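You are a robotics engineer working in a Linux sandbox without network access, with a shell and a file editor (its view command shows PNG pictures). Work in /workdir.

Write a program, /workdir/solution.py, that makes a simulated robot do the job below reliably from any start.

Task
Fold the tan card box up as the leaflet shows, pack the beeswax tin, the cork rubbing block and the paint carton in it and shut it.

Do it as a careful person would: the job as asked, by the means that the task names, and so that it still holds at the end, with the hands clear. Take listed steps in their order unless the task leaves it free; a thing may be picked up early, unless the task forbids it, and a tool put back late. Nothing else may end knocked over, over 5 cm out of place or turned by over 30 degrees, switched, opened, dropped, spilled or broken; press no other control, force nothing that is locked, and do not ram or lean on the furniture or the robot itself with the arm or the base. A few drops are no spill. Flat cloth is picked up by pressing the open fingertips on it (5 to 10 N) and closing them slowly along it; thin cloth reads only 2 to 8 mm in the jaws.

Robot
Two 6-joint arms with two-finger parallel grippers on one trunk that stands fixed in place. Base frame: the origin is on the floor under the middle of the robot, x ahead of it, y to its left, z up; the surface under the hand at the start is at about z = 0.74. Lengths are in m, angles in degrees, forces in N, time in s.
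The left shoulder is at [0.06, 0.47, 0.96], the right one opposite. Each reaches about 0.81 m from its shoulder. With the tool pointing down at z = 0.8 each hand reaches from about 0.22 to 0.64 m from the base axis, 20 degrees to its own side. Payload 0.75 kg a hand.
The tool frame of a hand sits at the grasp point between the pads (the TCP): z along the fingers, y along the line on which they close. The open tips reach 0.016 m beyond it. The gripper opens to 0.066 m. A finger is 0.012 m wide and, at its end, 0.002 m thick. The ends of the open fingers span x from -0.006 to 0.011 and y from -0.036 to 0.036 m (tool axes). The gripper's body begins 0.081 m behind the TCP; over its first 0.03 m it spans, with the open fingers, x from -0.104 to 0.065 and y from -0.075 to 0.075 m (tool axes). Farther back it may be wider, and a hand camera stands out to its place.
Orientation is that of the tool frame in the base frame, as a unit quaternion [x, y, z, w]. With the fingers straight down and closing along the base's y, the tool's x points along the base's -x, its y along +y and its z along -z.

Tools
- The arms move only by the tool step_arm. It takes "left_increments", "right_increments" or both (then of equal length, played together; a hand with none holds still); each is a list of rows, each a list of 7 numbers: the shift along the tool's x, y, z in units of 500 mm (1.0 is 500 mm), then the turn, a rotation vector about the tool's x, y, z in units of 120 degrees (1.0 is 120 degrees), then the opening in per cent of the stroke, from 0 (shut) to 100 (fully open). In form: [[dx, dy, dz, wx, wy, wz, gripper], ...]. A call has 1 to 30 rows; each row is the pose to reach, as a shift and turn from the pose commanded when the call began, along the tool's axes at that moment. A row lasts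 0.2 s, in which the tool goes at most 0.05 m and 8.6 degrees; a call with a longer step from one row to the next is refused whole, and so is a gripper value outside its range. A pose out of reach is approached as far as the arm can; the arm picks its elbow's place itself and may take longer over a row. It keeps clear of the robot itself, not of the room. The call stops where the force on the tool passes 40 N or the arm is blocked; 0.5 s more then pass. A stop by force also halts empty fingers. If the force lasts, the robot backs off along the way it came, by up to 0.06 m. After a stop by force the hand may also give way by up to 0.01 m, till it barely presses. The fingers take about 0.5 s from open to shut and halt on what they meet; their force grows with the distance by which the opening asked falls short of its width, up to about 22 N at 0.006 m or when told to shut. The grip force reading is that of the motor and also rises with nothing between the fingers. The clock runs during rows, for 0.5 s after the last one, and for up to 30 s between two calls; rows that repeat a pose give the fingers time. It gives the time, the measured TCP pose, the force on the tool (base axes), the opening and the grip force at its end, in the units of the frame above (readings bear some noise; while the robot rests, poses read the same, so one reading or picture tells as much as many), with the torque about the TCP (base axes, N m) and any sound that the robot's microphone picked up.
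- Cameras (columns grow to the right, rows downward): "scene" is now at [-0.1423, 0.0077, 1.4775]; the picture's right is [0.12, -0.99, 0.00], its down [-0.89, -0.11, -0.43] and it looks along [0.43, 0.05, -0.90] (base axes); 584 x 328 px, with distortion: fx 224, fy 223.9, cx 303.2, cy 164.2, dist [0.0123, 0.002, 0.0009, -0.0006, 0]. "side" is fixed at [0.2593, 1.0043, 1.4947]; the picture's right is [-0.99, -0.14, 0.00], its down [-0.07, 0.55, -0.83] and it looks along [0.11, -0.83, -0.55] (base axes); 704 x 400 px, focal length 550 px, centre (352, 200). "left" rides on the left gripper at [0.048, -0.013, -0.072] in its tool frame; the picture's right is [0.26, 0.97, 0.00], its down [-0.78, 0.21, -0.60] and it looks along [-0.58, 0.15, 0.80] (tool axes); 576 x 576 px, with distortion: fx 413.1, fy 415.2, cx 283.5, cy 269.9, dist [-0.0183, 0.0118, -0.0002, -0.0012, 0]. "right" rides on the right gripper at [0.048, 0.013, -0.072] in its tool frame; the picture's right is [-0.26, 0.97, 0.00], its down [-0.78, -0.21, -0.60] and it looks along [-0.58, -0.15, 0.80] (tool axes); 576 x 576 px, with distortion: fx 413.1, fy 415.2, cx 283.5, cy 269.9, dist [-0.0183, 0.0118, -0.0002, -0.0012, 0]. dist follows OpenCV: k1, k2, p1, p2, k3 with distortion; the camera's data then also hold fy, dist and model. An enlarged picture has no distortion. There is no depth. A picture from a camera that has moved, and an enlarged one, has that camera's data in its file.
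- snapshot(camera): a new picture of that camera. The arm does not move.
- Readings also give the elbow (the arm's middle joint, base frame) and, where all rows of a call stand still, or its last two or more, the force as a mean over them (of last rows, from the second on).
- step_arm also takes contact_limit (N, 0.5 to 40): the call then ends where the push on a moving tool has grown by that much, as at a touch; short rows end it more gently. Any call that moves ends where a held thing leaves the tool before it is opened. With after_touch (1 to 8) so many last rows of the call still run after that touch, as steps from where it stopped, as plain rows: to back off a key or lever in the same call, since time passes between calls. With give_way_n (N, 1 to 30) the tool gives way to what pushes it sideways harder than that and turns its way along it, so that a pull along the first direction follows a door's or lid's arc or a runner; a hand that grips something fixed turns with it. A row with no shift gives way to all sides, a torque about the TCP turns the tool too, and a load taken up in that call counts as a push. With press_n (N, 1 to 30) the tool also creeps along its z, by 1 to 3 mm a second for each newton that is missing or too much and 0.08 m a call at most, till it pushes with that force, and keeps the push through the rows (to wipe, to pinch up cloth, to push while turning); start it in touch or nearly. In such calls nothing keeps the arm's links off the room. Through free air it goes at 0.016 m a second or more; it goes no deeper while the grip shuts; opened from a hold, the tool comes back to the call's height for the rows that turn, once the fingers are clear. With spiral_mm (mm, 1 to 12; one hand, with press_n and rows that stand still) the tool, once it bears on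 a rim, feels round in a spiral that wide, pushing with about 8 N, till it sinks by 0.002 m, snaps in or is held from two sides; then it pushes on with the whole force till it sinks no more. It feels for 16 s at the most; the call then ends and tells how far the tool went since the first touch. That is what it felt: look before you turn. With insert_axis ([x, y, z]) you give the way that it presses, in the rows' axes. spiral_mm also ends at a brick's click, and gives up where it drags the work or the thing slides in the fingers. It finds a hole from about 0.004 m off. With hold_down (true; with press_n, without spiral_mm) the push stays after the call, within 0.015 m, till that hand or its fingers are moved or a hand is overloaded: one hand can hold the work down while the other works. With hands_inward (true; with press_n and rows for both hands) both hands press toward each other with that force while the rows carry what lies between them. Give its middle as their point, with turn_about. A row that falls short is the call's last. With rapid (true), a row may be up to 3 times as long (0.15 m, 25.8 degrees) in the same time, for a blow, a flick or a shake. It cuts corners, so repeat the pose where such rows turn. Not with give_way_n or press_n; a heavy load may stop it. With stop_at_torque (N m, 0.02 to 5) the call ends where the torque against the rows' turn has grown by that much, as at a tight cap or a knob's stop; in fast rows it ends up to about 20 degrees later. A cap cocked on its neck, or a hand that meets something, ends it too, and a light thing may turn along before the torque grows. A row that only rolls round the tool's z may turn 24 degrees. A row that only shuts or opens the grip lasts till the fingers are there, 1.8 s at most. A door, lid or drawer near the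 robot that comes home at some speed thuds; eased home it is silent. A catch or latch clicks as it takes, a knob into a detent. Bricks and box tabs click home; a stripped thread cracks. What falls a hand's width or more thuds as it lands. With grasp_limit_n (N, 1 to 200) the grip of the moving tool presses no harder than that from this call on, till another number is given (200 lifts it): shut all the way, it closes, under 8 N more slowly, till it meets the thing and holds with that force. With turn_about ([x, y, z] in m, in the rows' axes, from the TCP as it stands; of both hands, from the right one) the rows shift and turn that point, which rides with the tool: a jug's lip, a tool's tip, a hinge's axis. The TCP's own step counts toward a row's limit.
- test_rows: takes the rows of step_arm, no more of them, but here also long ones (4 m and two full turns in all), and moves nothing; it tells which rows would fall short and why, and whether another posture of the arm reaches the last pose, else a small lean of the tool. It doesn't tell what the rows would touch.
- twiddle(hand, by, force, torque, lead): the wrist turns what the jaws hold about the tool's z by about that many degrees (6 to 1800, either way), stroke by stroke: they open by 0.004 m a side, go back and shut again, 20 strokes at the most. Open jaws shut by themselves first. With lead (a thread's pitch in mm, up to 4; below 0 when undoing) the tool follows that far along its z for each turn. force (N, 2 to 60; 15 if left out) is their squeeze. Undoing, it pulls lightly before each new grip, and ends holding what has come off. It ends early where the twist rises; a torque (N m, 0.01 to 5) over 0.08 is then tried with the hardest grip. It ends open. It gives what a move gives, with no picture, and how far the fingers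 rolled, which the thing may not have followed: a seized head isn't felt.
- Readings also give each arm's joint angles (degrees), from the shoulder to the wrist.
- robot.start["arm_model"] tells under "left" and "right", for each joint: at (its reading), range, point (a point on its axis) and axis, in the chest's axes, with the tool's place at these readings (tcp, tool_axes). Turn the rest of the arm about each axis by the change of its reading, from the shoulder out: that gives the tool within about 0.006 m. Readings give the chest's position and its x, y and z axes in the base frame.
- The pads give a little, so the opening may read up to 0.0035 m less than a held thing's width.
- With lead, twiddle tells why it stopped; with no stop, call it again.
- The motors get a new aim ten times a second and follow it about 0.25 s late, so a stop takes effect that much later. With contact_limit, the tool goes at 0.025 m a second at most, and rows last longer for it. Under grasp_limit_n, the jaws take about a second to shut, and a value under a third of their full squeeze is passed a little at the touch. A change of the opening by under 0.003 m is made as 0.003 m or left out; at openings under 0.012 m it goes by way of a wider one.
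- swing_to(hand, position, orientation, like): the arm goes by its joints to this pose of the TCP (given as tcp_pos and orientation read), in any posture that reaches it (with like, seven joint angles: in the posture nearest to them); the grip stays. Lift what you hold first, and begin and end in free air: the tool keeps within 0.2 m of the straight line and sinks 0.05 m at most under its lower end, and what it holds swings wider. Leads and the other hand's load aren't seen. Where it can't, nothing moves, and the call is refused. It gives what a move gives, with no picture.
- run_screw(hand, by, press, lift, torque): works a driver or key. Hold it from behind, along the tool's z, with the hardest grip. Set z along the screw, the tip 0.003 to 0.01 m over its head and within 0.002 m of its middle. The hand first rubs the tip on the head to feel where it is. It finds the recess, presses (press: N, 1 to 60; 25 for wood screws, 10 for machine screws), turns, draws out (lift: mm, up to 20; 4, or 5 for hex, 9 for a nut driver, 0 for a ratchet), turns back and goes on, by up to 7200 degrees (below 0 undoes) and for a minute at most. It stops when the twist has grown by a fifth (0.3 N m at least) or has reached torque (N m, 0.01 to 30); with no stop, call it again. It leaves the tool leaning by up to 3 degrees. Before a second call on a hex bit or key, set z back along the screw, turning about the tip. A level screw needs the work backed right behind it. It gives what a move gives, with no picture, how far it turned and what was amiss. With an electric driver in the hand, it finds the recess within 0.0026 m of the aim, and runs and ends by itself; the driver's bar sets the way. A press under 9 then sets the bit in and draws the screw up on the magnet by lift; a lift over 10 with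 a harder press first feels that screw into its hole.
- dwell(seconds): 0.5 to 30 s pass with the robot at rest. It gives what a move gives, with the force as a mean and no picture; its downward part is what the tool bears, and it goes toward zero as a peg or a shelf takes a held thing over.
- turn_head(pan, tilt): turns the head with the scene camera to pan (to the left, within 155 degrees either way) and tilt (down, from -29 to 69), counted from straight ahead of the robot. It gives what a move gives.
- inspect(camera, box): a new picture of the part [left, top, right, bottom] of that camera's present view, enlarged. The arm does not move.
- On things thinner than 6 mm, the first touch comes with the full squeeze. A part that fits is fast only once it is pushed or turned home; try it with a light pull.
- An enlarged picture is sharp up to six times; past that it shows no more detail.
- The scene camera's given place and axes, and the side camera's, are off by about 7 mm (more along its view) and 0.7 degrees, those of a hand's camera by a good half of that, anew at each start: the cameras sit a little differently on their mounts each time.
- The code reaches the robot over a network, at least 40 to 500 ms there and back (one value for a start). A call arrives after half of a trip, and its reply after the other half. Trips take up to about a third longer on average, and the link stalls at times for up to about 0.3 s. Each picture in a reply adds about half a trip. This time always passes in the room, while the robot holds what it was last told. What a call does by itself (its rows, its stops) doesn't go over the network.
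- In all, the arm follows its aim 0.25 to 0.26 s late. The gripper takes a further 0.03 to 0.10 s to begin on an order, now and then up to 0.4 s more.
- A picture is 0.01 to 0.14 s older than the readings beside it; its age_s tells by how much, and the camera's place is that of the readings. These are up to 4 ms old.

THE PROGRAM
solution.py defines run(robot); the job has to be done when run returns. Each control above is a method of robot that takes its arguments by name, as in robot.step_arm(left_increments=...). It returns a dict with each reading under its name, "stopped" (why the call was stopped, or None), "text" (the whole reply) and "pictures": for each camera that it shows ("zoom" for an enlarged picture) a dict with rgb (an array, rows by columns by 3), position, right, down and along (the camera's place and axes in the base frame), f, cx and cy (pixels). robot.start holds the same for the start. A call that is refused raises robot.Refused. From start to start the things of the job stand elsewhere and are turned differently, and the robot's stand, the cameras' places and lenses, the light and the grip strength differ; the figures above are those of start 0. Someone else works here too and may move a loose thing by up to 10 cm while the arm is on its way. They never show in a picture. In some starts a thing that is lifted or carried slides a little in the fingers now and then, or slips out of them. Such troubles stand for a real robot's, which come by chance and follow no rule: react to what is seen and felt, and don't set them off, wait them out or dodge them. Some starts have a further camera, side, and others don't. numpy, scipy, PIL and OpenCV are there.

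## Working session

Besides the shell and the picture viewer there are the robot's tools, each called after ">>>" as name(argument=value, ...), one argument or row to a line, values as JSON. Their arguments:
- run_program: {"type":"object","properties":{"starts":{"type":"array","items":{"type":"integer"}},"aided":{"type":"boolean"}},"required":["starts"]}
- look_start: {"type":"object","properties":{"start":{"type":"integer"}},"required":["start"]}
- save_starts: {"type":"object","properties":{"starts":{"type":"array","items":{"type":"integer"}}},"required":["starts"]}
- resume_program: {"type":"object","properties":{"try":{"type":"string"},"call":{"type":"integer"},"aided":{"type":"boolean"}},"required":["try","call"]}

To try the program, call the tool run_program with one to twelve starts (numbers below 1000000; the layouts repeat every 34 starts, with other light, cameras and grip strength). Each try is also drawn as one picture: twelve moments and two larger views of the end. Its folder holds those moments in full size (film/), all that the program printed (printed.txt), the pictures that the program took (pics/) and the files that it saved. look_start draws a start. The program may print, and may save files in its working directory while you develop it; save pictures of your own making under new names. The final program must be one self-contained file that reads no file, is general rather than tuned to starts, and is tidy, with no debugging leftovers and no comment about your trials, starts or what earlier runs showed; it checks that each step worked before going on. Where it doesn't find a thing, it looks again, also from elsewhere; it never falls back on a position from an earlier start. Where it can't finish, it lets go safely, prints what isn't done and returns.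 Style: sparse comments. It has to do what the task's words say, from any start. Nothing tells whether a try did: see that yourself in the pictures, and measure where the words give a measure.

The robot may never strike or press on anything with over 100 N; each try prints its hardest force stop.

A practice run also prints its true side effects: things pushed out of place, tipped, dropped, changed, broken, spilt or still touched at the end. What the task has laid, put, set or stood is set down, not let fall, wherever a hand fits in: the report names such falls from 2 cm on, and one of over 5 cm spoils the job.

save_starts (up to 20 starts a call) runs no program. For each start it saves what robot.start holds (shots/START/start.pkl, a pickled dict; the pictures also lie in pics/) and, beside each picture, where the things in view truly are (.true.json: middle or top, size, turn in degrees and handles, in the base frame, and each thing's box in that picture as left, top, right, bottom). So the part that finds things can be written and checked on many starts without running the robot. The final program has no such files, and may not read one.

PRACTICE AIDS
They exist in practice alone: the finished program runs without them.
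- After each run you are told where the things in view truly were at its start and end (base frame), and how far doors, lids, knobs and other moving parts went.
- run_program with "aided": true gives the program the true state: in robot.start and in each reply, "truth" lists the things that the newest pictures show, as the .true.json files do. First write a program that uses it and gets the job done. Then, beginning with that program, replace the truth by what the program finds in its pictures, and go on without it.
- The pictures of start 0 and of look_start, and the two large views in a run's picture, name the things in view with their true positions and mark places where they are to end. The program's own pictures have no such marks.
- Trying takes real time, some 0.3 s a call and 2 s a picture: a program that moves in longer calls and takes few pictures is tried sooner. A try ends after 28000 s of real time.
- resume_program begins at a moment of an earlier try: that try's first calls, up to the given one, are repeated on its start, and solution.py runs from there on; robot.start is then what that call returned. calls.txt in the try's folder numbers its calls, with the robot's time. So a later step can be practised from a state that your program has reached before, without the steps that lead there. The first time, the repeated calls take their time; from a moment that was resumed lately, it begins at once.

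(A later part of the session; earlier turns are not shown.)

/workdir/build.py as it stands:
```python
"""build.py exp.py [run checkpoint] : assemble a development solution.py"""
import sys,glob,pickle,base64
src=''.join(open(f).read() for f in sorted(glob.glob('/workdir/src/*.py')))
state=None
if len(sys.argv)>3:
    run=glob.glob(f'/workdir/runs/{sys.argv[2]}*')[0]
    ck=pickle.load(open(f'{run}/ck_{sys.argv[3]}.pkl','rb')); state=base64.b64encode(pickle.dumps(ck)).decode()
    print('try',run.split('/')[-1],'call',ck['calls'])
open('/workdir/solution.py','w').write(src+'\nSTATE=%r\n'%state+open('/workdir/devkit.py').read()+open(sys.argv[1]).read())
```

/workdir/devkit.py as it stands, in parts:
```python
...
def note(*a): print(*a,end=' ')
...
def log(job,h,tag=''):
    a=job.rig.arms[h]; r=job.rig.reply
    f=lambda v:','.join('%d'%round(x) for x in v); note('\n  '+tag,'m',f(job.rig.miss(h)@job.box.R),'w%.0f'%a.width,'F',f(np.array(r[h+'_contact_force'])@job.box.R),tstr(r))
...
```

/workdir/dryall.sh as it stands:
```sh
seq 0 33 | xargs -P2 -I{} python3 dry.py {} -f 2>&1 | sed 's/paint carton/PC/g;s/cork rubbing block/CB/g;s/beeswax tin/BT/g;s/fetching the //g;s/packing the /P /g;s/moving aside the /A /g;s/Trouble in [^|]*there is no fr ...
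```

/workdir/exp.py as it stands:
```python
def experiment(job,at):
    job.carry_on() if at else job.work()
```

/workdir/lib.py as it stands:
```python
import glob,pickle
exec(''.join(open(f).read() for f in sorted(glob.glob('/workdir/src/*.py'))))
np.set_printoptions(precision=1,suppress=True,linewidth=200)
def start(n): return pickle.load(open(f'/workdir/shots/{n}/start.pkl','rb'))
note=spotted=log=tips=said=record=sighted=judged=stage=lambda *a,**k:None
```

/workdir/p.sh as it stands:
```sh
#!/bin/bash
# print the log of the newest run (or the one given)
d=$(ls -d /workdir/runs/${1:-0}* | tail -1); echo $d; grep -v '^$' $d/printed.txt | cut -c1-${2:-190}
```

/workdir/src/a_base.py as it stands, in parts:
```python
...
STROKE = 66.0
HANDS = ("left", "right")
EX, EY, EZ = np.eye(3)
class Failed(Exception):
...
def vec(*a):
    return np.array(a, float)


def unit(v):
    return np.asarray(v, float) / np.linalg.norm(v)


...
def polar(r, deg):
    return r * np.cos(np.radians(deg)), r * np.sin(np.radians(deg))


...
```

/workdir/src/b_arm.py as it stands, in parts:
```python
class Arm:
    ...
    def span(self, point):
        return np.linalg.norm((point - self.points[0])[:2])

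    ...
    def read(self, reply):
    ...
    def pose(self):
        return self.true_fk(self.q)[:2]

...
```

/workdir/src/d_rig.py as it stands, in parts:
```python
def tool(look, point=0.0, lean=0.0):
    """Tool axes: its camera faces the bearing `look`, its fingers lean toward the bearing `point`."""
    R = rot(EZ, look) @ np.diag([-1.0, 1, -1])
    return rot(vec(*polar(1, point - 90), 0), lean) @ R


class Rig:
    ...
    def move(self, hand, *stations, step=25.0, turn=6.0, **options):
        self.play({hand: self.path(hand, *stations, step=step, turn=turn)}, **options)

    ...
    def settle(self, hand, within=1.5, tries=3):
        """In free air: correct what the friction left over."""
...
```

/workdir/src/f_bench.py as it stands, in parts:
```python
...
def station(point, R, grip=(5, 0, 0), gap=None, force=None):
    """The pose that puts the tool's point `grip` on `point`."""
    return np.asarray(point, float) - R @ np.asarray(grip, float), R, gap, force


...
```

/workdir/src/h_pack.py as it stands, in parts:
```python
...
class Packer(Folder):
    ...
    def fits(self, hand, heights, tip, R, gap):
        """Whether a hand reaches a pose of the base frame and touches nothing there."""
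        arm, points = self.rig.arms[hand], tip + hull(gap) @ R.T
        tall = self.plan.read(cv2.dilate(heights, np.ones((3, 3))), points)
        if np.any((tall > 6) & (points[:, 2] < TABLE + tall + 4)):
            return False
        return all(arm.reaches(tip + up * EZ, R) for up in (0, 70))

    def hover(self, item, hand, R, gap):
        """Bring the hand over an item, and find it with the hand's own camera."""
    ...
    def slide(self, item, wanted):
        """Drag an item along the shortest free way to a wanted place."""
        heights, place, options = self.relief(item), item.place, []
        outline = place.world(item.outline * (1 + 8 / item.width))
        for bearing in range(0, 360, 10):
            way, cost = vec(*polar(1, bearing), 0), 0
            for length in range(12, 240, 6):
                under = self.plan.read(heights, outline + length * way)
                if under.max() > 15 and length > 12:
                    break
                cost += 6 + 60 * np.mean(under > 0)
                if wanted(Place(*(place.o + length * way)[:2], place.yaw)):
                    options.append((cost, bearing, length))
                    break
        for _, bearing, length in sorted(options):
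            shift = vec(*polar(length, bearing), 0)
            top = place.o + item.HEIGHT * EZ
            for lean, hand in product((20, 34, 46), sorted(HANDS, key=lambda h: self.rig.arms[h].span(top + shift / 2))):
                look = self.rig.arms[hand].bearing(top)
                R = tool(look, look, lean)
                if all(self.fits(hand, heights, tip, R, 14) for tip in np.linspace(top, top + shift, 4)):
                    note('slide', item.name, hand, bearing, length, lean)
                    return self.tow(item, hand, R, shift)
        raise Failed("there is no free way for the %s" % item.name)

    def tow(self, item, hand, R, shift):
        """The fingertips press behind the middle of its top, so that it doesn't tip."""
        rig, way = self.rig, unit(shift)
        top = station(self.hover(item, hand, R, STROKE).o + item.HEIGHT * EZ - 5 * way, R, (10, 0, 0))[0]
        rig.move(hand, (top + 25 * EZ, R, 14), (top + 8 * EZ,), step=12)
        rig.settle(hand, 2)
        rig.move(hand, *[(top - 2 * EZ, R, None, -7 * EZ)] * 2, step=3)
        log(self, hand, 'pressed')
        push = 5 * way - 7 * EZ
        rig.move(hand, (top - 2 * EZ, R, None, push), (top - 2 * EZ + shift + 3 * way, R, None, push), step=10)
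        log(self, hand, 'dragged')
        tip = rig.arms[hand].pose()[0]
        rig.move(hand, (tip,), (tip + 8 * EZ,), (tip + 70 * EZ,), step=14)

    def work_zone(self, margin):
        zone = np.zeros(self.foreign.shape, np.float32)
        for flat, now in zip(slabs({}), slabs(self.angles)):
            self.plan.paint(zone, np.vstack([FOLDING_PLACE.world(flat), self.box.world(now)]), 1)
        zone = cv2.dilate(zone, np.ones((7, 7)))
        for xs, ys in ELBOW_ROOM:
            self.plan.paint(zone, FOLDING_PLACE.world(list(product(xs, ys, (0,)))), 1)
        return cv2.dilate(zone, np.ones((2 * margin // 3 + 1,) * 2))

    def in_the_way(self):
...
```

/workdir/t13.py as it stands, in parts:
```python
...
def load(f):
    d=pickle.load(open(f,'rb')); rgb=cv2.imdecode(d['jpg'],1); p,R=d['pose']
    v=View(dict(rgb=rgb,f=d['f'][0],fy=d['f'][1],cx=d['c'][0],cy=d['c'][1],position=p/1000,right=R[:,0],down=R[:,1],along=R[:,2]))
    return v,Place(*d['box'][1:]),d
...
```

```bash
cd /workdir && python3 - <<'EOF'
s=open('src/h_pack.py').read()
a=s.index('        for _, bearing, length in sorted(options):'); b=s.index('    def work_zone')
s=s[:a]+'''        top = place.o + item.HEIGHT * EZ
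        for _, bearing, length in sorted(options):
            shift = vec(*polar(length, bearing), 0)
            for hand in sorted(HANDS, key=lambda h: self.rig.arms[h].span(top + shift / 2)):
                if all(self.fits(hand, heights, *self.stretched(hand, p), 14) for p in np.linspace(top, top + shift, 4)):
                    note('slide', item.name, hand, bearing, length, round(self.rig.arms[hand].span(top)))
                    return self.tow(item, hand, shift)
        raise Failed("there is no free way for the %s" % item.name)

    def stretched(self, hand, point):
        """Fingertips on a point, leaning away from the shoulder as far as it takes to get there."""
        arm = self.rig.arms[hand]
        lean = np.degrees(np.arcsin(np.clip((arm.span(point) - 562) / 200, 0.15, 0.72)))
        return station(point, tool(arm.bearing(point), arm.bearing(point), lean), (8, 0, 0))[:2]

    def tow(self, item, hand, shift):
        """The fingertips press behind the middle of its top, so that it doesn't tip."""
        rig, way = self.rig, unit(shift)
        seen = self.hover(item, hand, self.stretched(hand, item.place.o)[1], STROKE)
        top = seen.o + item.HEIGHT * EZ - 5 * way
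        tip, R = self.stretched(hand, top)
        rig.move(hand, (tip + 25 * EZ, R, 14), (tip + 8 * EZ,), step=12)
        rig.settle(hand, 2)
        rig.move(hand, *[(tip - 2 * EZ, R, None, -7 * EZ)] * 2, step=3)
        log(self, hand, 'pressed')
        points = np.linspace(top, top + shift + 3 * way, 2 + int(shift @ way / 10)) - 2 * EZ
        rig.move(hand, *[(*self.stretched(hand, p), None, 5 * way - 7 * EZ) for p in points])
        log(self, hand, 'dragged')
        tip = rig.arms[hand].pose()[0]
        rig.move(hand, (tip,), (tip + 8 * EZ,), (tip + 70 * EZ,), step=14)

'''+s[b:]
open('src/h_pack.py','w').write(s)
EOF
python3 build.py exp.py; bash dryall.sh | grep -v "| E$"; python3 dry.py 30 | grep -v "^30"
```

```text
4 A PC NOWAY PC | A PC NOWAY PC | A PC NOWAY PC | A PC NOWAY PC | A PC NOWAY PC | A CB l 0 42 652 | PC NOWAY PC | BT NOWAY BT | CB NOWAY CB | PC NOWAY PC | BT NOWAY BT | CB NOWAY CB | PC NOWAY PC | BT
5 A CB l 320 42 634 | A BT r 0 18 601 | BT r 210 66 615 | P BT r 5 | PC NOWAY PC | CB l 140 126 675 | P CB l -3 | PC NOWAY PC | PC NOWAY PC | PC NOWAY PC | PC NOWAY PC | PC NOWAY PC | LED PC doesn't s
6 A PC l 50 18 515 | A CB NOWAY CB | A CB NOWAY CB | A CB NOWAY CB | A CB NOWAY CB | A CB NOWAY CB | A BT NOWAY BT | A BT NOWAY BT | A BT NOWAY BT | A BT NOWAY BT | A BT NOWAY BT | P PC l 39 | CB NOWA
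13 A PC l 0 18 420 | A CB l 0 30 663 | P PC l -46 | BT NOWAY BT | CB l 130 138 685 | P CB l -74 | BT NOWAY BT | BT NOWAY BT | BT NOWAY BT | BT NOWAY BT | BT NOWAY BT | LED BT doesn't succeed 
15 A PC l 300 48 635 | A CB l 50 18 469 | A BT NOWAY BT | A BT NOWAY BT | A BT NOWAY BT | A BT NOWAY BT | A BT NOWAY BT | P CB l -11 | BT NOWAY BT | PC l 130 132 680 | P PC l -69 | BT NOWAY BT | BT NO
17 A CB r 0 48 646 | A BT NOWAY BT | A BT NOWAY BT | A BT NOWAY BT | A BT NOWAY BT | A BT NOWAY BT | P PC l 4 | BT NOWAY BT | CB r 220 132 681 | P CB r -46 | BT NOWAY BT | BT NOWAY BT | BT NOWAY BT | 
21 A PC NOWAY PC | A PC NOWAY PC | A PC NOWAY PC | A PC NOWAY PC | A PC NOWAY PC | A CB r 20 90 529 | P BT l -4 | PC NOWAY PC | CB r 200 72 617 | P CB r 16 | PC NOWAY PC | PC NOWAY PC | PC NOWAY PC | 
22 A CB r 0 66 645 | A BT NOWAY BT | A BT NOWAY BT | A BT NOWAY BT | A BT NOWAY BT | A BT NOWAY BT | BT NOWAY BT | PC NOWAY PC | CB l 130 156 702 | P CB l 46 | BT NOWAY BT | PC NOWAY PC | BT NOWAY BT 
27 A PC l 40 90 460 | A CB NOWAY CB | A CB NOWAY CB | A CB NOWAY CB | A CB NOWAY CB | A CB NOWAY CB | A BT r 0 18 590 | P PC l -50 | CB NOWAY CB | BT r 190 66 606 | P BT r -8 | CB NOWAY CB | CB NOWAY 
30 A PC l 60 42 446 | A CB NOWAY CB | A CB NOWAY CB | A CB NOWAY CB | A CB NOWAY CB | A CB NOWAY CB | A BT l 0 36 671 | P PC l 42 | CB NOWAY CB | BT NOWAY BT | CB NOWAY CB | BT NOWAY BT | CB NOWAY CB 
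33 A PC l 20 24 574 | PC l 140 42 590 | P PC l 59 | BT NOWAY BT | CB l 140 144 689 | P CB l -64 | BT NOWAY BT | BT NOWAY BT | BT NOWAY BT | BT NOWAY BT | BT NOWAY BT | LED BT doesn't succeed 
 ! {'ldeck': 9} pry:973 descend:895
 ! {'ldeck': 8} pry:974
 ! {'ldeck': 11} pry:979
 ! {'ldeck': 11} pry:980
 ! {'ldeck': 14} pry:983
 ! {'ldeck': 10} raise_panel:1013 descend:892
 ! {'ldeck': 9} raise_panel:1013 descend:895
 ! {'ltable': 15} fold_front:1080 descend:895
 ! {'hands': 15} fold_front:1089 lock_front:1094
```

```bash
cd /workdir && python3 - <<'EOF'
s=open('src/h_pack.py').read()
s=s.replace('''            for hand in sorted(HANDS, key=lambda h: self.rig.arms[h].span(top + shift / 2)):
                if all(self.fits(hand, heights, *self.stretched(hand, p), 14) for p in np.linspace(top, top + shift, 4)):
                    note('slide', item.name, hand, bearing, length, round(self.rig.arms[hand].span(top)))
                    return self.tow(item, hand, shift)''','''            for hand, wrist in product(sorted(HANDS, key=lambda h: self.rig.arms[h].span(top + shift / 2)), (560, 505)):
                poses = [self.stretched(hand, wrist, p) for p in np.linspace(top, top + shift, 4)]
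                if all(self.fits(hand, heights, tip, R, 14) for tip, R in poses):
                    note('slide', item.name, hand, bearing, length, wrist)
                    return self.tow(item, hand, wrist, shift)''')
s=s.replace('''    def stretched(self, hand, point):
        """Fingertips on a point, leaning away from the shoulder as far as it takes to get there."""''','''    def stretched(self, hand, wrist, point):
        """Fingertips on a point, leaning so that the wrist stays about that far from the shoulder."""''')
s=s.replace("(arm.span(point) - 562)","(arm.span(point) - wrist)").replace("def tow(self, item, hand, shift)","def tow(self, item, hand, wrist, shift)")
s=s.replace("self.stretched(hand, item.place.o)","self.stretched(hand, wrist, item.place.o)").replace("self.stretched(hand, top)","self.stretched(hand, wrist, top)").replace("(*self.stretched(hand, p), None","(*self.stretched(hand, wrist, p), None")
open('src/h_pack.py','w').write(s)
EOF
python3 build.py exp.py; bash dryall.sh | grep -v "| E$"
```

```text
28 A PC l 0 30 560 | A CB NOWAY CB | A CB NOWAY CB | A CB NOWAY CB | A CB NOWAY CB | A CB NOWAY CB | A BT NOWAY BT | A BT NOWAY BT | A BT NOWAY BT | A BT NOWAY BT | A BT NOWAY BT | P BT r -72 | CB r 2
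```

>>> run_program(
  starts=[0,7],
  aided=true,
)

```text
start 0: the program ran to its end; ended at 730 s after 421 calls; force stops 0; side effects: none; picture: runs/056_start0/film.png
truly, at the start (base frame, m): tan card box middle [0.313, -0.031, 0.741], turned -178.0 degrees; beeswax tin middle [0.497, 0.124, 0.75], turned 24.0 degrees; tan card box inside top [0.313, -0.032, 0.743], turned -178.0 degrees; cork rubbing block middle [0.568, -0.062, 0.75], turned -152.0 degrees; paint carton middle [0.464, 0.262, 0.75], turned -45.0 degrees; tan card box back wall middle [0.317, -0.142, 0.741], turned to -0.0 degrees (shut 90.0, open 0.0); tan card box left back ear middle [0.433, -0.137, 0.741], turned to 0.0 degrees (shut 90.0, open 0.0); tan card box lid middle [0.321, -0.248, 0.741], turned to 0.0 degrees (shut 90.0, open 0.0); tan card box left side middle [0.429, -0.026, 0.741], turned to 0.0 degrees (shut 90.0, open 0.0); tan card box right back ear middle [0.201, -0.146, 0.741], turned to 0.0 degrees (shut 90.0, open 0.0); tan card box left lid wing middle [0.427, -0.247, 0.741], turned to 0.0 degrees (shut 90.0, open 0.0); tan card box right side middle [0.197, -0.035, 0.741], turned to 0.0 degrees (shut 90.0, open 0.0); tan card box right lid wing middle [0.215, -0.255, 0.741], turned to 0.0 degrees (shut 90.0, open 0.0); tan card box front wall middle [0.308, 0.08, 0.741], turned to -0.0 degrees (shut 90.0, open 0.0); tan card box left front ear middle [0.424, 0.086, 0.741], turned to -0.0 degrees (shut 90.0, open 0.0); tan card box lid flap middle [0.325, -0.349, 0.741], turned to 0.0 degrees (shut 90.0, open 0.0)
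truly, at the end (base frame, m): tan card box middle [0.381, 0.041, 0.741], turned 177.0 degrees; beeswax tin middle [0.573, 0.188, 0.75], turned 34.0 degrees; tan card box inside top [0.381, 0.039, 0.743], turned 177.0 degrees; cork rubbing block middle [0.569, -0.063, 0.75], turned -152.0 degrees; paint carton middle [0.491, 0.273, 0.75], turned -42.0 degrees; tan card box lid flap middle [0.364, -0.277, 0.742], turned to 0.0 degrees (shut 90.0, open 0.0); tapered walnut key middle [0.532, 0.411, 0.757], turned -90.0 degrees; tapered walnut key middle [0.532, 0.453, 0.757], turned -90.0 degrees; tan card box inner wall middle [0.39, 0.208, 0.742], turned to -0.0 degrees (shut 90.0, open 0.0); tapered walnut key middle [0.532, 0.495, 0.757], turned -90.0 degrees; tan card box lid middle [0.37, -0.176, 0.742], turned to -0.0 degrees (shut 90.0, open 0.0); tan card box right lid wing middle [0.264, -0.173, 0.742], turned to 0.2 degrees (shut 90.0, open 0.0); pin rest middle [0.532, 0.495, 0.747], turned -90.0 degrees; tan card box wall top middle [0.389, 0.18, 0.742], turned to -0.0 degrees (shut 90.0, open 0.0); walnut treadle bar middle [0.532, 0.537, 0.756], turned -90.0 degrees; tan card box right front ear middle [0.272, 0.16, 0.742], turned to 0.3 degrees (shut 90.0, open 0.0)
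truly, parts that move: tan card box back wall turns from 90 (shut) to 0 (open) degrees: -0 at the start, -0.1 to 0.2 on the way, 0 at the end; tan card box left back ear turns from 90 (shut) to 0 (open) degrees: 0 at the start, 0 to 0.3 on the way, 0.3 at the end; tan card box lid turns from 90 (shut) to 0 (open) degrees: 0 at the start, -0.3 to 0 on the way, -0 at the end; tan card box left side turns from 90 (shut) to 0 (open) degrees: 0 at the start, 0 to 0.4 on the way, 0.4 at the end; tan card box right back ear turns from 90 (shut) to 0 (open) degrees: 0 at the start, 0 to 0.4 on the way, 0.4 at the end; tan card box left lid wing turns from 90 (shut) to 0 (open) degrees: 0 at the start, 0 to 0.2 on the way, 0.2 at the end; tan card box right side turns from 90 (shut) to 0 (open) degrees: 0 at the start, -0.1 to 0.4 on the way, 0.1 at the end; tan card box right lid wing turns from 90 (shut) to 0 (open) degrees: 0 at the start, 0 to 0.2 on the way, 0.2 at the end
,0.0 Fz7; shut w48.4 g1 in 83.2,3.3 out 131.4,-0.3 Fz14; 
  up from 48 ff0 m 11,5,-6 w34 F -9,7,5 box=395,44,-5 
  = (397,42,-5.0) near side 4(0) box=397,42,-5 #361 
>> moving the box to fold it 
  = (381,42,-2.7) box=380,42,-3 #371 
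>> lifting the near side sight 195 [ 0.5 -0.7 -0.3] land w65.9 g0 in 70.1,8.3 out 135.4,0.0 Fz5; shut w48.4 g1 in 84.9,3.3 out 133.2,-0.2 Fz12; 
  up from 48 ff0 m 10,3,-6 w37 F -10,7,6 box=393,45,-5 
  = (394,44,-4.3) near side 4(0) box=394,44,-4 #386 
>> moving the box to fold it 
  = (380,41,-2.5) box=379,41,-3 #396 
>> lifting the near side sight 207 [ 0.2 -0.4 -0.3] land w65.9 g0 in 69.2,8.2 out 134.6,0.0 Fz4; shut w48.4 g1 in 86.8,3.1 out 135.1,-0.4 Fz15; 
  up from 48 ff0 m 11,3,-5 w37 F -9,8,7 box=390,42,-4 
  = (393,41,-4.3) near side 4(0) box=392,41,-4 #411 
>> moving the box to fold it 
  = (382,41,-3.0) box=381,41,-3 #421 
FAILED lifting the near side doesn't succeed ['experiment:1596', 'work:1473', 'carry_on:1484'] 
clock 729 real 924 cpu 34

start 7: the program ran to its end; ended at 1084 s after 558 calls; force stops 1, the hardest at 46 N; side effects: none; picture: runs/056_start7/film.png
truly, at the start (base frame, m): tan card box middle [0.382, -0.002, 0.741], turned -179.0 degrees; beeswax tin middle [0.594, -0.267, 0.75], turned 9.0 degrees; tan card box inside top [0.382, -0.004, 0.743], turned -179.0 degrees; cork rubbing block middle [0.614, -0.112, 0.75], turned 108.0 degrees; paint carton middle [0.589, 0.057, 0.75], turned -151.0 degrees; tan card box front wall middle [0.38, 0.109, 0.741], turned to -0.0 degrees (shut 90.0, open 0.0); tan card box wall top middle [0.38, 0.137, 0.741], turned to -0.0 degrees (shut 90.0, open 0.0); tan card box right front ear middle [0.264, 0.108, 0.741], turned to -0.0 degrees (shut 90.0, open 0.0); tan card box right side middle [0.266, -0.005, 0.741], turned to 0.0 degrees (shut 90.0, open 0.0); tan card box inner wall middle [0.379, 0.164, 0.741], turned to -0.0 degrees (shut 90.0, open 0.0); tan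 card box left front ear middle [0.496, 0.112, 0.741], turned to -0.0 degrees (shut 90.0, open 0.0); tan card box left side middle [0.499, 0.0, 0.741], turned to 0.0 degrees (shut 90.0, open 0.0); tan card box back wall middle [0.385, -0.114, 0.741], turned to -0.0 degrees (shut 90.0, open 0.0); tan card box right lid wing middle [0.281, -0.225, 0.741], turned to 0.0 degrees (shut 90.0, open 0.0); tan card box right back ear middle [0.269, -0.115, 0.741], turned to 0.0 degrees (shut 90.0, open 0.0); tan card box lid middle [0.387, -0.22, 0.741], turned to 0.0 degrees (shut 90.0, open 0.0)
truly, at the end (base frame, m): tan card box middle [0.319, 0.011, 0.741], turned 178.0 degrees; beeswax tin middle [0.273, 0.012, 0.753], turned -52.0 degrees; tan card box inside top [0.319, 0.01, 0.743], turned 178.0 degrees; cork rubbing block middle [0.614, -0.112, 0.75], turned 108.0 degrees; paint carton middle [0.589, 0.057, 0.75], turned -151.0 degrees; tan card box lid flap middle [0.311, -0.292, 0.761], turned to 75.5 degrees (shut 90.0, open 0.0); tan card box left lid wing middle [0.399, -0.211, 0.76], turned to 93.4 degrees (shut 90.0, open 0.0); tan card box right lid wing middle [0.226, -0.207, 0.761], turned to 89.4 degrees (shut 90.0, open 0.0); tan card box lid middle [0.313, -0.206, 0.742], turned to -0.0 degrees (shut 90.0, open 0.0); tapered walnut key middle [0.582, 0.395, 0.757], turned -90.0 degrees; brass pivot pin middle [0.579, 0.479, 0.756], turned -90.0 degrees; tapered walnut key middle [0.582, 0.353, 0.757], turned -90.0 degrees; walnut treadle bar middle [0.582, 0.437, 0.756], turned -90.0 degrees; pin rest middle [0.582, 0.395, 0.747], turned -90.0 degrees; tapered walnut key middle [0.582, 0.311, 0.757], turned -90.0 degrees; tan card box wall top middle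 [0.321, 0.095, 0.791], turned to 82.8 degrees (shut 90.0, open 0.0)
truly, parts that move: tan card box front wall turns from 90 (shut) to 0 (open) degrees: -0 at the start, -0.2 to 90.5 on the way, 89.5 at the end; tan card box wall top turns from 90 (shut) to 0 (open) degrees: -0 at the start, -0 to 97.4 on the way, 82.8 at the end; tan card box right front ear turns from 90 (shut) to 0 (open) degrees: -0 at the start, -27.9 to 144.8 on the way, 89.6 at the end; tan card box right side turns from 90 (shut) to 0 (open) degrees: 0 at the start, 0 to 146.6 on the way, 88.8 at the end; tan card box inner wall turns from 90 (shut) to 0 (open) degrees: -0 at the start, -0.2 to 109.5 on the way, 96.3 at the end; tan card box left front ear turns from 90 (shut) to 0 (open) degrees: -0 at the start, -27.9 to 145.3 on the way, 89.6 at the end; tan card box left side turns from 90 (shut) to 0 (open) degrees: 0 at the start, 0 to 146.3 on the way, 88.8 at the end; tan card box back wall turns from 90 (shut) to 0 (open) degrees: -0 at the start, -0.4 to 0.4 on the way, 0 at the end
hing the cork rubbing block slide cork rubbing block right 210 108 560 cork None 0.59 true [0.614, -0.112, 0.75] Trouble in fetching the cork rubbing block: the cork rubbing block isn't where it was

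  = (323,4,-1.8)  #536 
>> fetching the paint carton slide paint carton left 140 132 560 pain None 0.50 true [0.589, 0.057, 0.75] Trouble in fetching the paint carton: the paint carton isn't where it was

  = (323,4,-1.8)  #543 
>> fetching the cork rubbing block slide cork rubbing block right 210 108 560 cork None 0.59 true [0.614, -0.112, 0.75] Trouble in fetching the cork rubbing block: the cork rubbing block isn't where it was

  = (323,4,-1.8)  #550 
>> fetching the paint carton slide paint carton left 140 132 560 pain None 0.50 true [0.589, 0.057, 0.75] Trouble in fetching the paint carton: the paint carton isn't where it was

  = (323,4,-1.8)  #557 
FAILED fetching the cork rubbing block doesn't succeed ['experiment:1596', 'work:1473', 'carry_on:1484'] 
clock 1084 real 1472 cpu 36
```

```bash
cd /workdir; ./p.sh 056_start7 170 | head -120
```

```text
/workdir/runs/056_start7
254  173 174 252 177 147 179  128 138 157 152 101 [1.0, 1.0, 1.0, 1.0, 1.0, 1.0, 1.0, 1.0, 1.0, 1.0, 1.0, 1.0, 1.0] [reloc err [ 2.8 -7.6 -0.2] 1.00] #32 
  pain (594,49,28.0) 0.93 e[ 5. -8.] cork (617,-120,-72.0) 0.89 e[ 3. -8.] bees (594,-273,0.0) 0.92 e[ 0. -6.] 
>> moving the box to fold it 
  = (379,38,0.2) box=376,46,1 #42 
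>> lifting the near side sight 157 [ 0.2 -1.4 -1.3] land w65.9 g0 in 77.7,5.2 out 143.4,0.0 Fz14; shut w62.7 g4 in 79.8,3.0 out 142.4,0.2 Fz21; 
  up from 63 ff4 m 0,0,1 w58 F -15,10,24 box=374,46,1 RS=38 
  = (382,37,0.0) near side 20(18) box=379,45,0 #56 
>> folding the near side 
  held m 2,-1,0 w66 F -8,6,10 box=380,44,0 RS=147 RFE=-28 RBE=-28 
  = (382,36,-0.3) near side 86(87) box=379,44,0 RFE=-13 #74 
>> lifting the far side sight 114 [-0.8  1.  -0.7] land w65.3 g0 in 77.9,5.3 out 142.9,0.0 Fz11; shut w59.4 g8 in 81.5,3.1 out 140.9,0.4 Fz18; 
  up from 59 ff6 m 0,1,1 w56 F 12,-7,19 box=380,44,0 LS=40 RS=87 RBE=-13 
  = (380,35,0.0) far side 18(19) box=376,43,0 #87 
>> folding the far side 
  held m 1,0,-1 w66 F 7,1,11 box=376,44,1 LS=146 LFE=-28 LBE=-28 
  = (380,36,0.3) far side 88(87) box=376,43,1 #110 
>> folding the near front ear sight 19 [-1.  -0.8 -1.7] 
  held m 1,2,1 w12 F -2,3,1 LS=87 RS=79 LFE=-12 RFE=145 LBE=-12 
  = (379,34,0.2) near side 78(80) near front ear 87(86) box=375,42,1 RFE=86 #127 
>> folding the far front ear sight 25 [-0.9 -1.   1.2] 
  held m -1,-1,0 w12 F -3,4,2 box=376,43,1 LS=80 RS=80 LFE=145 
  = (379,34,0.1) far side 81(79) far front ear 96(86) box=375,42,0 #145 
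>> squaring the near side 
  pushed m -7,1,0 w66 F -14,10,6 box=377,42,0 LS=79 RS=92 LFE=86 
  = (380,34,-0.3) near side 87(88) box=376,42,0 #160 
>> squaring the far side 
  pushed m 6,1,2 w66 F 20,-10,-4 box=376,43,1 LS=92 RS=88 
  = (379,35,0.3) far side 89(87) box=375,43,1 #177 
>> lifting the inner wall sight 34 [-2.9 -0.7  0.5] land w65.9 g0 in 126.7,5.1 out 192.4,0.0 Fz15; shut w58.2 g9 in 131.8,2.6 out 189.9,0.1 Fz22; 
  up from 58 ff8 m 0,0,1 w55 F -9,18,23 box=376,45,1 LS=87 WT=16 IW=26 
  = (380,33,0.4) inner 14(10) box=377,41,1 WT=3 IW=10 #193 
>> folding the front wall 
  front m 0,0,0 w59 F -8,8,4 box=377,42,1 RS=87 LFE=90 RFE=90 FW=89 WT=9 IW=16 
  inner m 2,1,2 w25 F -8,8,4 LS=90 RS=90 WT=97 IW=59 (slipped off) 
  shut g33 m 1,-1,2 w9 F 8,-10,3 box=378,42,0 LS=88 RS=88 FW=90 WT=71 IW=110 
  open m 0,1,0 w30 F -8,10,3 box=377,42,0 LS=89 RS=89 WT=79 IW=100 
  = (380,33,0.2) front 89(90) top 86(79) inner 94(100) box=377,41,1 #216 
>> seating the front wall [heard click, click] 
  pressed m 1,0,0 w50 F 8,-5,28 WT=82 IW=97 
  = (379,34,0.3) box=376,42,1 FW=89 WT=83 #224 
>> folding the near back ear sight 51 [ 3.2 -0.7  2.9] Trouble in folding the near back ear: stopped in row 2 (right hand): the force on the tool passed its limit at 46 N
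  = (379,41,0.8) near side 90(89) near back ear -9(-10) box=376,49,1 FW=90 IW=96 #237 
>> folding the near back ear sight 59 [ 1.9 -2.3 -4.1] 
  held m 1,0,-1 w13 F -4,-5,2 RBE=149 
  = (379,41,0.8) near side 90(89) near back ear 90(89) box=376,50,1 #254 
>> folding the far back ear sight 14 [3.9 2.3 7. ] 
  held m -1,0,-2 w12 F -4,-5,3 LBE=148 RBE=89 
  = (379,42,0.7) far side 91(89) far back ear 93(88)  #272 
>> lifting the near wing sight 55 [5.7 1.3 2.1] land w65.9 g0 in 65.3,5.4 out 131.0,0.0 Fz13; shut w57.9 g8 in 71.3,1.9 out 129.1,-0.5 Fz22; 
  up from 58 ff0 m 3,-1,-2 w44 F -8,-4,17 box=374,50,1 LBE=88 
  = (380,44,0.6) near wing 2(0) box=376,52,1 #284 
>> lifting the near wing sight 54 [5.9 1.6 3.3] land w64.6 g2 in 66.6,4.7 out 131.1,0.1 Fz11; shut w56.6 g8 in 71.6,1.9 out 128.1,-0.3 Fz21; 
  up from 57 ff0 m 3,-1,-2 w42 F -8,-4,16 box=374,51,1 
  = (380,44,0.7) near wing 2(0) box=377,52,1 #297 
>> lifting the near wing sight 52 [5.8 1.4 3.2] land w65.8 g1 in 65.5,5.2 out 131.1,0.0 Fz14; shut w56.2 g8 in 72.9,2.3 out 129.1,-0.1 Fz19; 
  up from 56 ff0 m 4,-1,-2 w42 F -7,-3,19 box=374,51,1 
  = (380,44,0.8) near wing 2(0) box=376,52,1 #310 
>> lifting the near wing sight 56 [5.9 1.3 3.4] land w65.9 g0 in 65.9,5.0 out 131.6,0.0 Fz15; shut w57.6 g6 in 70.5,1.9 out 128.1,-0.5 Fz21; 
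  up from 58 ff0 m 5,-1,-3 w41 F -7,-3,16 box=374,52,1 RW=6 
  = (381,45,1.0) near wing 6(6) box=377,54,1 #325 
>> lifting the near wing sight 56 [6.1 1.3 2.2] land w63.7 g1 in 67.7,5.0 out 131.2,0.1 Fz11; shut w55.0 g8 in 72.1,2.0 out 127.0,-0.2 Fz21; 
  up from 55 ff6 m 0,-1,0 w51 F -13,-7,21 box=376,53,1 RW=45 
  = (382,47,1.7) near wing 22(22) box=378,55,2 RW=22 #338 
>> folding the near wing 
  held m 1,1,-1 w66 F -5,-2,5 RW=150 
  = (382,47,1.7) near wing 90(90) RW=90 #354 
>> lifting the far wing sight 63 [4.3 4.  1.8] land w64.6 g0 in 64.6,5.4 out 129.0,0.1 Fz11; shut w63.4 g6 in 65.3,2.7 out 128.7,-0.3 Fz22; 
  up from 63 ff8 m -2,0,1 w59 F 11,6,18 LW=40 
  = (381,48,1.2) far wing 16(20) box=377,56,2 #369 
>> folding the far wing 
  held m -3,0,-4 w66 F 4,1,4 box=380,55,0 RBE=88 LW=157 
  = (384,47,-0.5) far wing 92(94) box=381,55,0 LW=94 #387 
>> lifting the flap sight 59 [4.3 2.2 2.2] land w65.9 g0 in 274.6,5.1 out 340.3,0.0 Fz9; shut w61.0 g7 in 277.3,2.4 out 338.2,-0.2 Fz19; 
  up from 61 ff0 m -1,5,-2 w46 F -3,-7,16 box=380,53,0 LBE=87 FL=1 
  = (384,48,-0.5) flap 0(1) box=381,57,0 #400 
>> lifting the flap sight 59 [4.  1.9 1.5] land w65.9 g1 in 274.7,5.4 out 340.4,0.0 Fz13; shut w61.8 g9 in 276.5,2.6 out 338.2,-0.0 Fz20; 
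  up from 62 ff6 m 0,0,1 w58 F -6,-12,23 box=381,55,0 FL=39 
  = (384,53,-0.3) flap 20(19) box=381,62,0 FL=19 #414 
>> folding the flap 
  held m 1,2,-1 w66 F -2,-6,4 FL=130 
  = (384,54,-0.2) flap 76(77) FL=77 #430 
>> moving the box to pack it 
  = (334,10,-2.4) box=330,17,-2 FL=76 LW=93 RW=89 #439 
>> moving the box to pack it 
  = (323,4,-1.8) box=319,11,-2 #448 
>> packing the beeswax tin bees (592,-278,0.0) 0.85 e[ -2. -11.] 
  gripped g14 m 2,1,1 w52 F 8,4,0  
  over m 2,-2,-2 w52 F -6,-14,-1  sight 41 [ 1.2 -0.9 -0.8] 
  down m 0,0,3 w52 F -3,-10,7  
  = (323,4,-1.8)  #473 bees (279,5,0.0) 0.83 e[ 6. -7.] 
>> fetching the cork rubbing block slide cork rubbing block right 210 108 560 cork None 0.58 true [0.614, -0.112, 0.75] Trouble in fetching the cork rubbing block: the co
  = (323,4,-1.8)  #480 
>> fetching the paint carton slide paint carton left 140 132 560 pain None 0.49 true [0.589, 0.057, 0.75] Trouble in fetching the paint carton: the paint carton isn't whe
  = (323,4,-1.8)  #487 
>> fetching the cork rubbing block slide cork rubbing block right 210 108 560 cork None 0.58 true [0.614, -0.112, 0.75] Trouble in fetching the cork rubbing block: the co
  = (323,4,-1.8)  #494 
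>> fetching the paint carton slide paint carton left 140 132 560 pain None 0.50 true [0.589, 0.057, 0.75] Trouble in fetching the paint carton: the paint carton isn't whe
  = (323,4,-1.8)  #501 
>> fetching the cork rubbing block slide cork rubbing block right 210 108 560 cork None 0.58 true [0.614, -0.112, 0.75] Trouble in fetching the cork rubbing block: the co
  = (323,4,-1.8)  #508 
>> fetching the paint carton slide paint carton left 140 132 560 pain None 0.50 true [0.589, 0.057, 0.75] Trouble in fetching the paint carton: the paint carton isn't whe
  = (323,4,-1.8)  #515 
>> fetching the cork rubbing block slide cork rubbing block right 210 108 560 cork None 0.59 true [0.614, -0.112, 0.75] Trouble in fetching the cork rubbing block: the co
  = (323,4,-1.8)  #522 
>> fetching the paint carton slide paint carton left 140 132 560 pain None 0.50 true [0.589, 0.057, 0.75] Trouble in fetching the paint carton: the paint carton isn't whe
  = (323,4,-1.8)  #529 
>> fetching the cork rubbing block slide cork rubbing block right 210 108 560 cork None 0.59 true [0.614, -0.112, 0.75] Trouble in fetching the cork rubbing block: the co
  = (323,4,-1.8)  #536 
>> fetching the paint carton slide paint carton left 140 132 560 pain None 0.50 true [0.589, 0.057, 0.75] Trouble in fetching the paint carton: the paint carton isn't whe
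  = (323,4,-1.8)  #543 
>> fetching the cork rubbing block slide cork rubbing block right 210 108 560 cork None 0.59 true [0.614, -0.112, 0.75] Trouble in fetching the cork rubbing block: the co
  = (323,4,-1.8)  #550 
>> fetching the paint carton slide paint carton left 140 132 560 pain None 0.50 true [0.589, 0.057, 0.75] Trouble in fetching the paint carton: the paint carton isn't whe
  = (323,4,-1.8)  #557 
FAILED fetching the cork rubbing block doesn't succeed ['experiment:1596', 'work:1473', 'carry_on:1484'] 
clock 1084 real 1472 cpu 36 
```

```bash
cd /workdir && ./p.sh 056_start0 170 | head -50
```

```text
/workdir/runs/056_start0
206  122 61 189 131 119 148  121 125 145 135 120 [1.0, 1.0, 1.0, 1.0, 1.0, 1.0, 1.0, 1.0, 1.0, 1.0, 1.0, 1.0] [reloc err [-0.1  0.9  0.3] 1.00] #32 
  pain (466,262,-44.0) 0.95 e[2. 0.] cork (569,-61,28.0) 0.90 e[1. 1.] bees (496,124,0.0) 0.93 e[-1.  0.] 
>> moving aside the paint carton slide paint carton left 30 18 560 pain (465,262,-44.0) 0.78 e[1. 0.] 
  pressed m -1,1,1 w14 F -3,1,15 box=313,-31,2 
  dragged m 5,1,2 w14 F -11,1,10  
  = (313,-30,2.3)  #44 
  pain (493,272,-42.0) 0.94 e[ 2. -1.] 
>> moving aside the cork rubbing block slide cork rubbing block right 0 12 560 cork None 0.59 true [0.568, -0.062, 0.75] Trouble in moving aside the cork rubbing block: t
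  = (313,-30,2.3)  #51 
>> moving aside the cork rubbing block slide cork rubbing block right 0 12 560 cork None 0.58 true [0.568, -0.062, 0.75] Trouble in moving aside the cork rubbing block: t
  = (313,-30,2.3)  #58 
>> moving aside the cork rubbing block slide cork rubbing block right 0 12 560 cork None 0.59 true [0.568, -0.062, 0.75] Trouble in moving aside the cork rubbing block: t
  = (313,-30,2.3)  #65 
>> moving aside the cork rubbing block slide cork rubbing block right 0 12 560 cork None 0.59 true [0.568, -0.062, 0.75] Trouble in moving aside the cork rubbing block: t
  = (313,-30,2.3)  #72 
>> moving aside the cork rubbing block slide cork rubbing block right 0 12 560 cork None 0.60 true [0.568, -0.062, 0.75] Trouble in moving aside the cork rubbing block: t
  = (313,-30,2.3)  #79 
>> moving aside the beeswax tin slide beeswax tin left 40 90 560 bees (499,124,0.0) 0.84 e[2. 0.] 
  pressed m -2,0,1 w14 F -7,6,13  
  dragged m 3,4,1 w13 F -11,4,9  
  = (313,-30,2.3)  #91 bees (572,188,0.0) 0.93 e[-1.  0.] 
>> moving the box to fold it 
  = (374,36,-0.3) box=373,36,0 #101 
>> lifting the near side sight 146 [ 1.2 -0.3  0.2] land w65.9 g0 in 78.2,5.1 out 143.9,0.0 Fz11; shut w49.7 g4 in 91.7,3.2 out 141.3,-0.1 Fz14; 
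  up from 50 ff0 m 7,2,-3 w36 F -10,9,8 box=383,37,-1 
  = (385,35,-1.1) near side 4(0) box=385,35,-1 #116 
>> lifting the near side sight 236 [ 0.5  0.9 -0.6] land w65.5 g0 in 70.0,8.1 out 134.9,0.0 Fz4; shut w48.2 g1 in 86.7,1.0 out 134.8,-2.3 Fz7; 
  up from 48 ff0 m 11,4,-7 w37 F -9,8,5 box=394,38,-3 
  = (396,37,-2.9) near side 4(0) box=395,37,-3 #131 
>> moving the box to fold it 
  = (381,43,-1.3) box=380,43,-1 #141 
>> lifting the near side sight 222 [ 0.5 -0.3 -0.5] land w65.7 g0 in 69.6,8.0 out 134.8,0.0 Fz6; shut w48.4 g1 in 83.8,3.4 out 132.1,-0.1 Fz14; 
  up from 48 ff0 m 10,1,-5 w37 F -9,8,7 box=394,43,-3 
  = (396,42,-3.1) near side 4(0) box=396,42,-3 #156 
>> moving aside the beeswax tin slide beeswax tin left 0 12 505 bees None 0.53 true [0.573, 0.188, 0.75] Trouble in moving aside the beeswax tin: the beeswax tin isn't wh
  = (396,42,-3.1)  #163 
>> moving aside the beeswax tin slide beeswax tin left 0 12 505 bees None 0.54 true [0.573, 0.188, 0.75] Trouble in moving aside the beeswax tin: the beeswax tin isn't wh
  = (397,42,-3.1)  #170 
>> moving aside the paint carton slide paint carton left 10 12 560 pain (490,273,-42.0) 0.70 e[-1.  0.] 
  pressed m 3,-4,10 w14 F 3,-2,3  
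  dragged m 7,1,11 w14 F -9,3,2  
  = (396,42,-3.1)  #183 
>> moving aside the beeswax tin slide beeswax tin left 0 12 505 bees None 0.55 true [0.573, 0.188, 0.75] Trouble in moving aside the beeswax tin: the beeswax tin isn't wh
  = (396,42,-3.1)  #190 
>> moving aside the beeswax tin slide beeswax tin left 0 12 505 bees None 0.54 true [0.573, 0.188, 0.75] Trouble in moving aside the beeswax tin: the beeswax tin isn't wh
  = (396,42,-3.1)  #197 
>> moving the box to fold it 
  = (380,41,-1.2) box=379,41,-1 #207 
>> lifting the near side sight 215 [ 0.2 -0.5 -0.4] land w65.7 g0 in 69.9,8.1 out 135.1,0.0 Fz3; shut w48.2 g1 in 83.9,3.1 out 132.0,-0.5 Fz12; 
```

```bash
cd /workdir && ls runs/056_start0 | tr '\n' ' '; cat t13.py; cat mont.py; sed -n '100,135p' runs/056_start0/calls.txt | cut -c1-200
```

```text
calls.txt ck_101.pkl ck_116.pkl ck_131.pkl ck_141.pkl ck_156.pkl ck_163.pkl ck_170.pkl ck_183.pkl ck_190.pkl ck_197.pkl ck_207.pkl ck_222.pkl ck_232.pkl ck_247.pkl ck_257.pkl ck_272.pkl ck_285.pkl ck_298.pkl ck_311.pkl ck_32.pkl ck_321.pkl ck_336.pkl ck_346.pkl ck_361.pkl ck_371.pkl ck_386.pkl ck_396.pkl ck_411.pkl ck_421.pkl ck_44.pkl ck_51.pkl ck_58.pkl ck_65.pkl ck_72.pkl ck_79.pkl ck_91.pkl film film.png hand104.jpg hand119.jpg hand144.jpg hand210.jpg hand235.jpg hand260.jpg hand324.jpg hand349.jpg hand374.jpg hand399.jpg pics printed.txt solution.py view033.pkl view036.pkl view044.pkl view045.pkl view048.pkl view051.pkl view052.pkl view055.pkl view058.pkl view059.pkl view062.pkl view065.pkl view066.pkl view069.pkl view072.pkl view073.pkl view076.pkl view079.pkl view080.pkl view083.pkl view091.pkl view092.pkl view097.pkl view101.pkl view104.pkl view116.pkl view119.pkl view131.pkl view132.pkl view137.pkl view141.pkl view144.pkl view156.pkl view157.pkl view160.pkl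 view163.pkl view164.pkl view167.pkl view170.pkl view171.pkl view174.pkl view183.pkl view184.pkl view187.pkl view190.pkl view191.pkl view194.pkl view197.pkl view198.pkl view203.pkl view207.pkl view210.pkl view222.pkl view223.pkl view228.pkl view232.pkl view235.pkl view247.pkl view248.pkl view253.pkl view257.pkl view260.pkl view272.pkl view273.pkl view276.pkl view285.pkl view286.pkl view289.pkl view298.pkl view299.pkl view302.pkl view311.pkl view312.pkl view317.pkl view321.pkl view324.pkl view336.pkl view337.pkl view342.pkl view346.pkl view349.pkl view361.pkl view362.pkl view367.pkl view371.pkl view374.pkl view386.pkl view387.pkl view392.pkl view396.pkl view399.pkl view411.pkl view412.pkl view417.pkl view421.pkl from lib import *
import time,sys
def load(f):
    d=pickle.load(open(f,'rb')); rgb=cv2.imdecode(d['jpg'],1); p,R=d['pose']
    v=View(dict(rgb=rgb,f=d['f'][0],fy=d['f'][1],cx=d['c'][0],cy=d['c'][1],position=p/1000,right=R[:,0],down=R[:,1],along=R[:,2]))
    return v,Place(*d['box'][1:]),d
if __name__=='__main__':
    sv=Survey(None); E={}; last=None; t=time.time(); N=0
    for f in sorted(glob.glob('runs/*/view*.pkl')):
        v,box,d=load(f)
        if d.get('tag')=='hand': continue
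        A=d['angles']; key=np.array(list(A.values()))
        if last is not None and np.abs(key-last).max()<4: continue
        box,share=sv.track(v,box,A,(),(20,12,8,5,3,2))
        out=[]
        for k,n in enumerate(A):
            if last is not None and abs(key[k]-last[k])<4 and (N%4 or A[n]<5): continue
            a=v.hinge(box,A,n,np.arange(0,112,3)); sc=np.array(v.scores); other=sc[np.abs(np.arange(0,112,3)-a)>12].max()
            E.setdefault(n,[]).append(round(a-A[n]))
            if abs(a-A[n])>5: out.append('%s %d→%d (%.2f)'%(n,A[n],a,sc.max()-other))
        last=key; N+=1
        if out: print(f[5:8],f[-6:-4],'%.2f'%share,out)
    for n,e in E.items(): print(n,e)
    print(time.time()-t)
import sys,glob
from PIL import Image,ImageDraw
def mont(files,cols,out='/workdir/m.png',w=None):
    ims=[Image.open(f).convert('RGB') for f in files]
    if w: ims=[i.resize((w,int(i.height*w/i.width)),Image.LANCZOS) for i in ims]
    W=max(i.width for i in ims);H=max(i.height for i in ims)
    M=Image.new('RGB',(W*cols,H*((len(ims)+cols-1)//cols)))
    for k,(i,f) in enumerate(zip(ims,files)):
        ImageDraw.Draw(i).text((3,3),f.split('/')[-1][:-4],fill=(255,255,0)); M.paste(i,(W*(k%cols),H*(k//cols)))
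    M.save(out)
if __name__=='__main__':
    mont(sys.argv[3:],int(sys.argv[1]),w=int(sys.argv[2]) or None)
100 185.7 s step_arm
101 186.0 s inspect
102 188.9 s step_arm
103 190.5 s step_arm
104 190.9 s snapshot
105 192.6 s step_arm
106 193.6 s step_arm
107 194.7 s step_arm
108 195.8 s step_arm
109 197.2 s step_arm
110 198.3 s step_arm
111 201.3 s step_arm
112 204.4 s step_arm
113 206.4 s step_arm
114 207.9 s step_arm
115 210.9 s step_arm
116 211.3 s inspect
117 214.3 s step_arm
118 216.0 s step_arm
119 216.3 s snapshot
120 218.0 s step_arm
121 219.3 s step_arm
122 220.4 s step_arm
123 221.4 s step_arm
124 222.9 s step_arm
125 223.9 s step_arm
126 226.6 s step_arm
127 229.7 s step_arm
128 231.7 s step_arm
129 233.1 s step_arm
130 236.1 s step_arm
131 236.5 s inspect
132 237.1 s inspect
133 242.1 s step_arm
134 244.2 s step_arm
135 245.6 s step_arm
```

```bash
cd /workdir && cat > vm.py <<'EOF'
"""vm.py cols width files(.pkl/.jpg/.png): montage"""
import sys,pickle,cv2,numpy as np
cols,w=int(sys.argv[1]),int(sys.argv[2]); ims=[]
for f in sys.argv[3:]:
    im=cv2.imdecode(pickle.load(open(f,'rb'))['jpg'],1)[...,::-1] if f.endswith('pkl') else cv2.imread(f)
    im=cv2.resize(im,(w,im.shape[0]*w//im.shape[1]),interpolation=cv2.INTER_AREA); cv2.putText(im,f[5:8]+' '+f.split('/')[-1][:-4],(3,12),0,0.4,(0,255,255)); ims.append(im)
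H=max(i.shape[0] for i in ims); M=np.zeros((H*-(-len(ims)//cols),w*cols,3),np.uint8)
for k,i in enumerate(ims): M[H*(k//cols):H*(k//cols)+len(i),w*(k%cols):w*(k%cols+1)]=i
cv2.imwrite('/workdir/m.png',M)
EOF
A=runs/056_start0; B=runs/056_start7; ls $B | grep -E "view4[5-9]"|tr '\n' ' '; python3 vm.py 4 330 $A/view036.pkl $A/view048.pkl $A/view083.pkl $A/view160.pkl $A/view174.pkl $B/view452.pkl $B/view477.pkl $B/view484.pkl $A/hand104.jpg $A/hand119.jpg $A/hand144.jpg $B/hand045.jpg
```

```text
view452.pkl view464.pkl view473.pkl view474.pkl view477.pkl view480.pkl view481.pkl view484.pkl view487.pkl view488.pkl view491.pkl view494.pkl view495.pkl view498.pkl 
```

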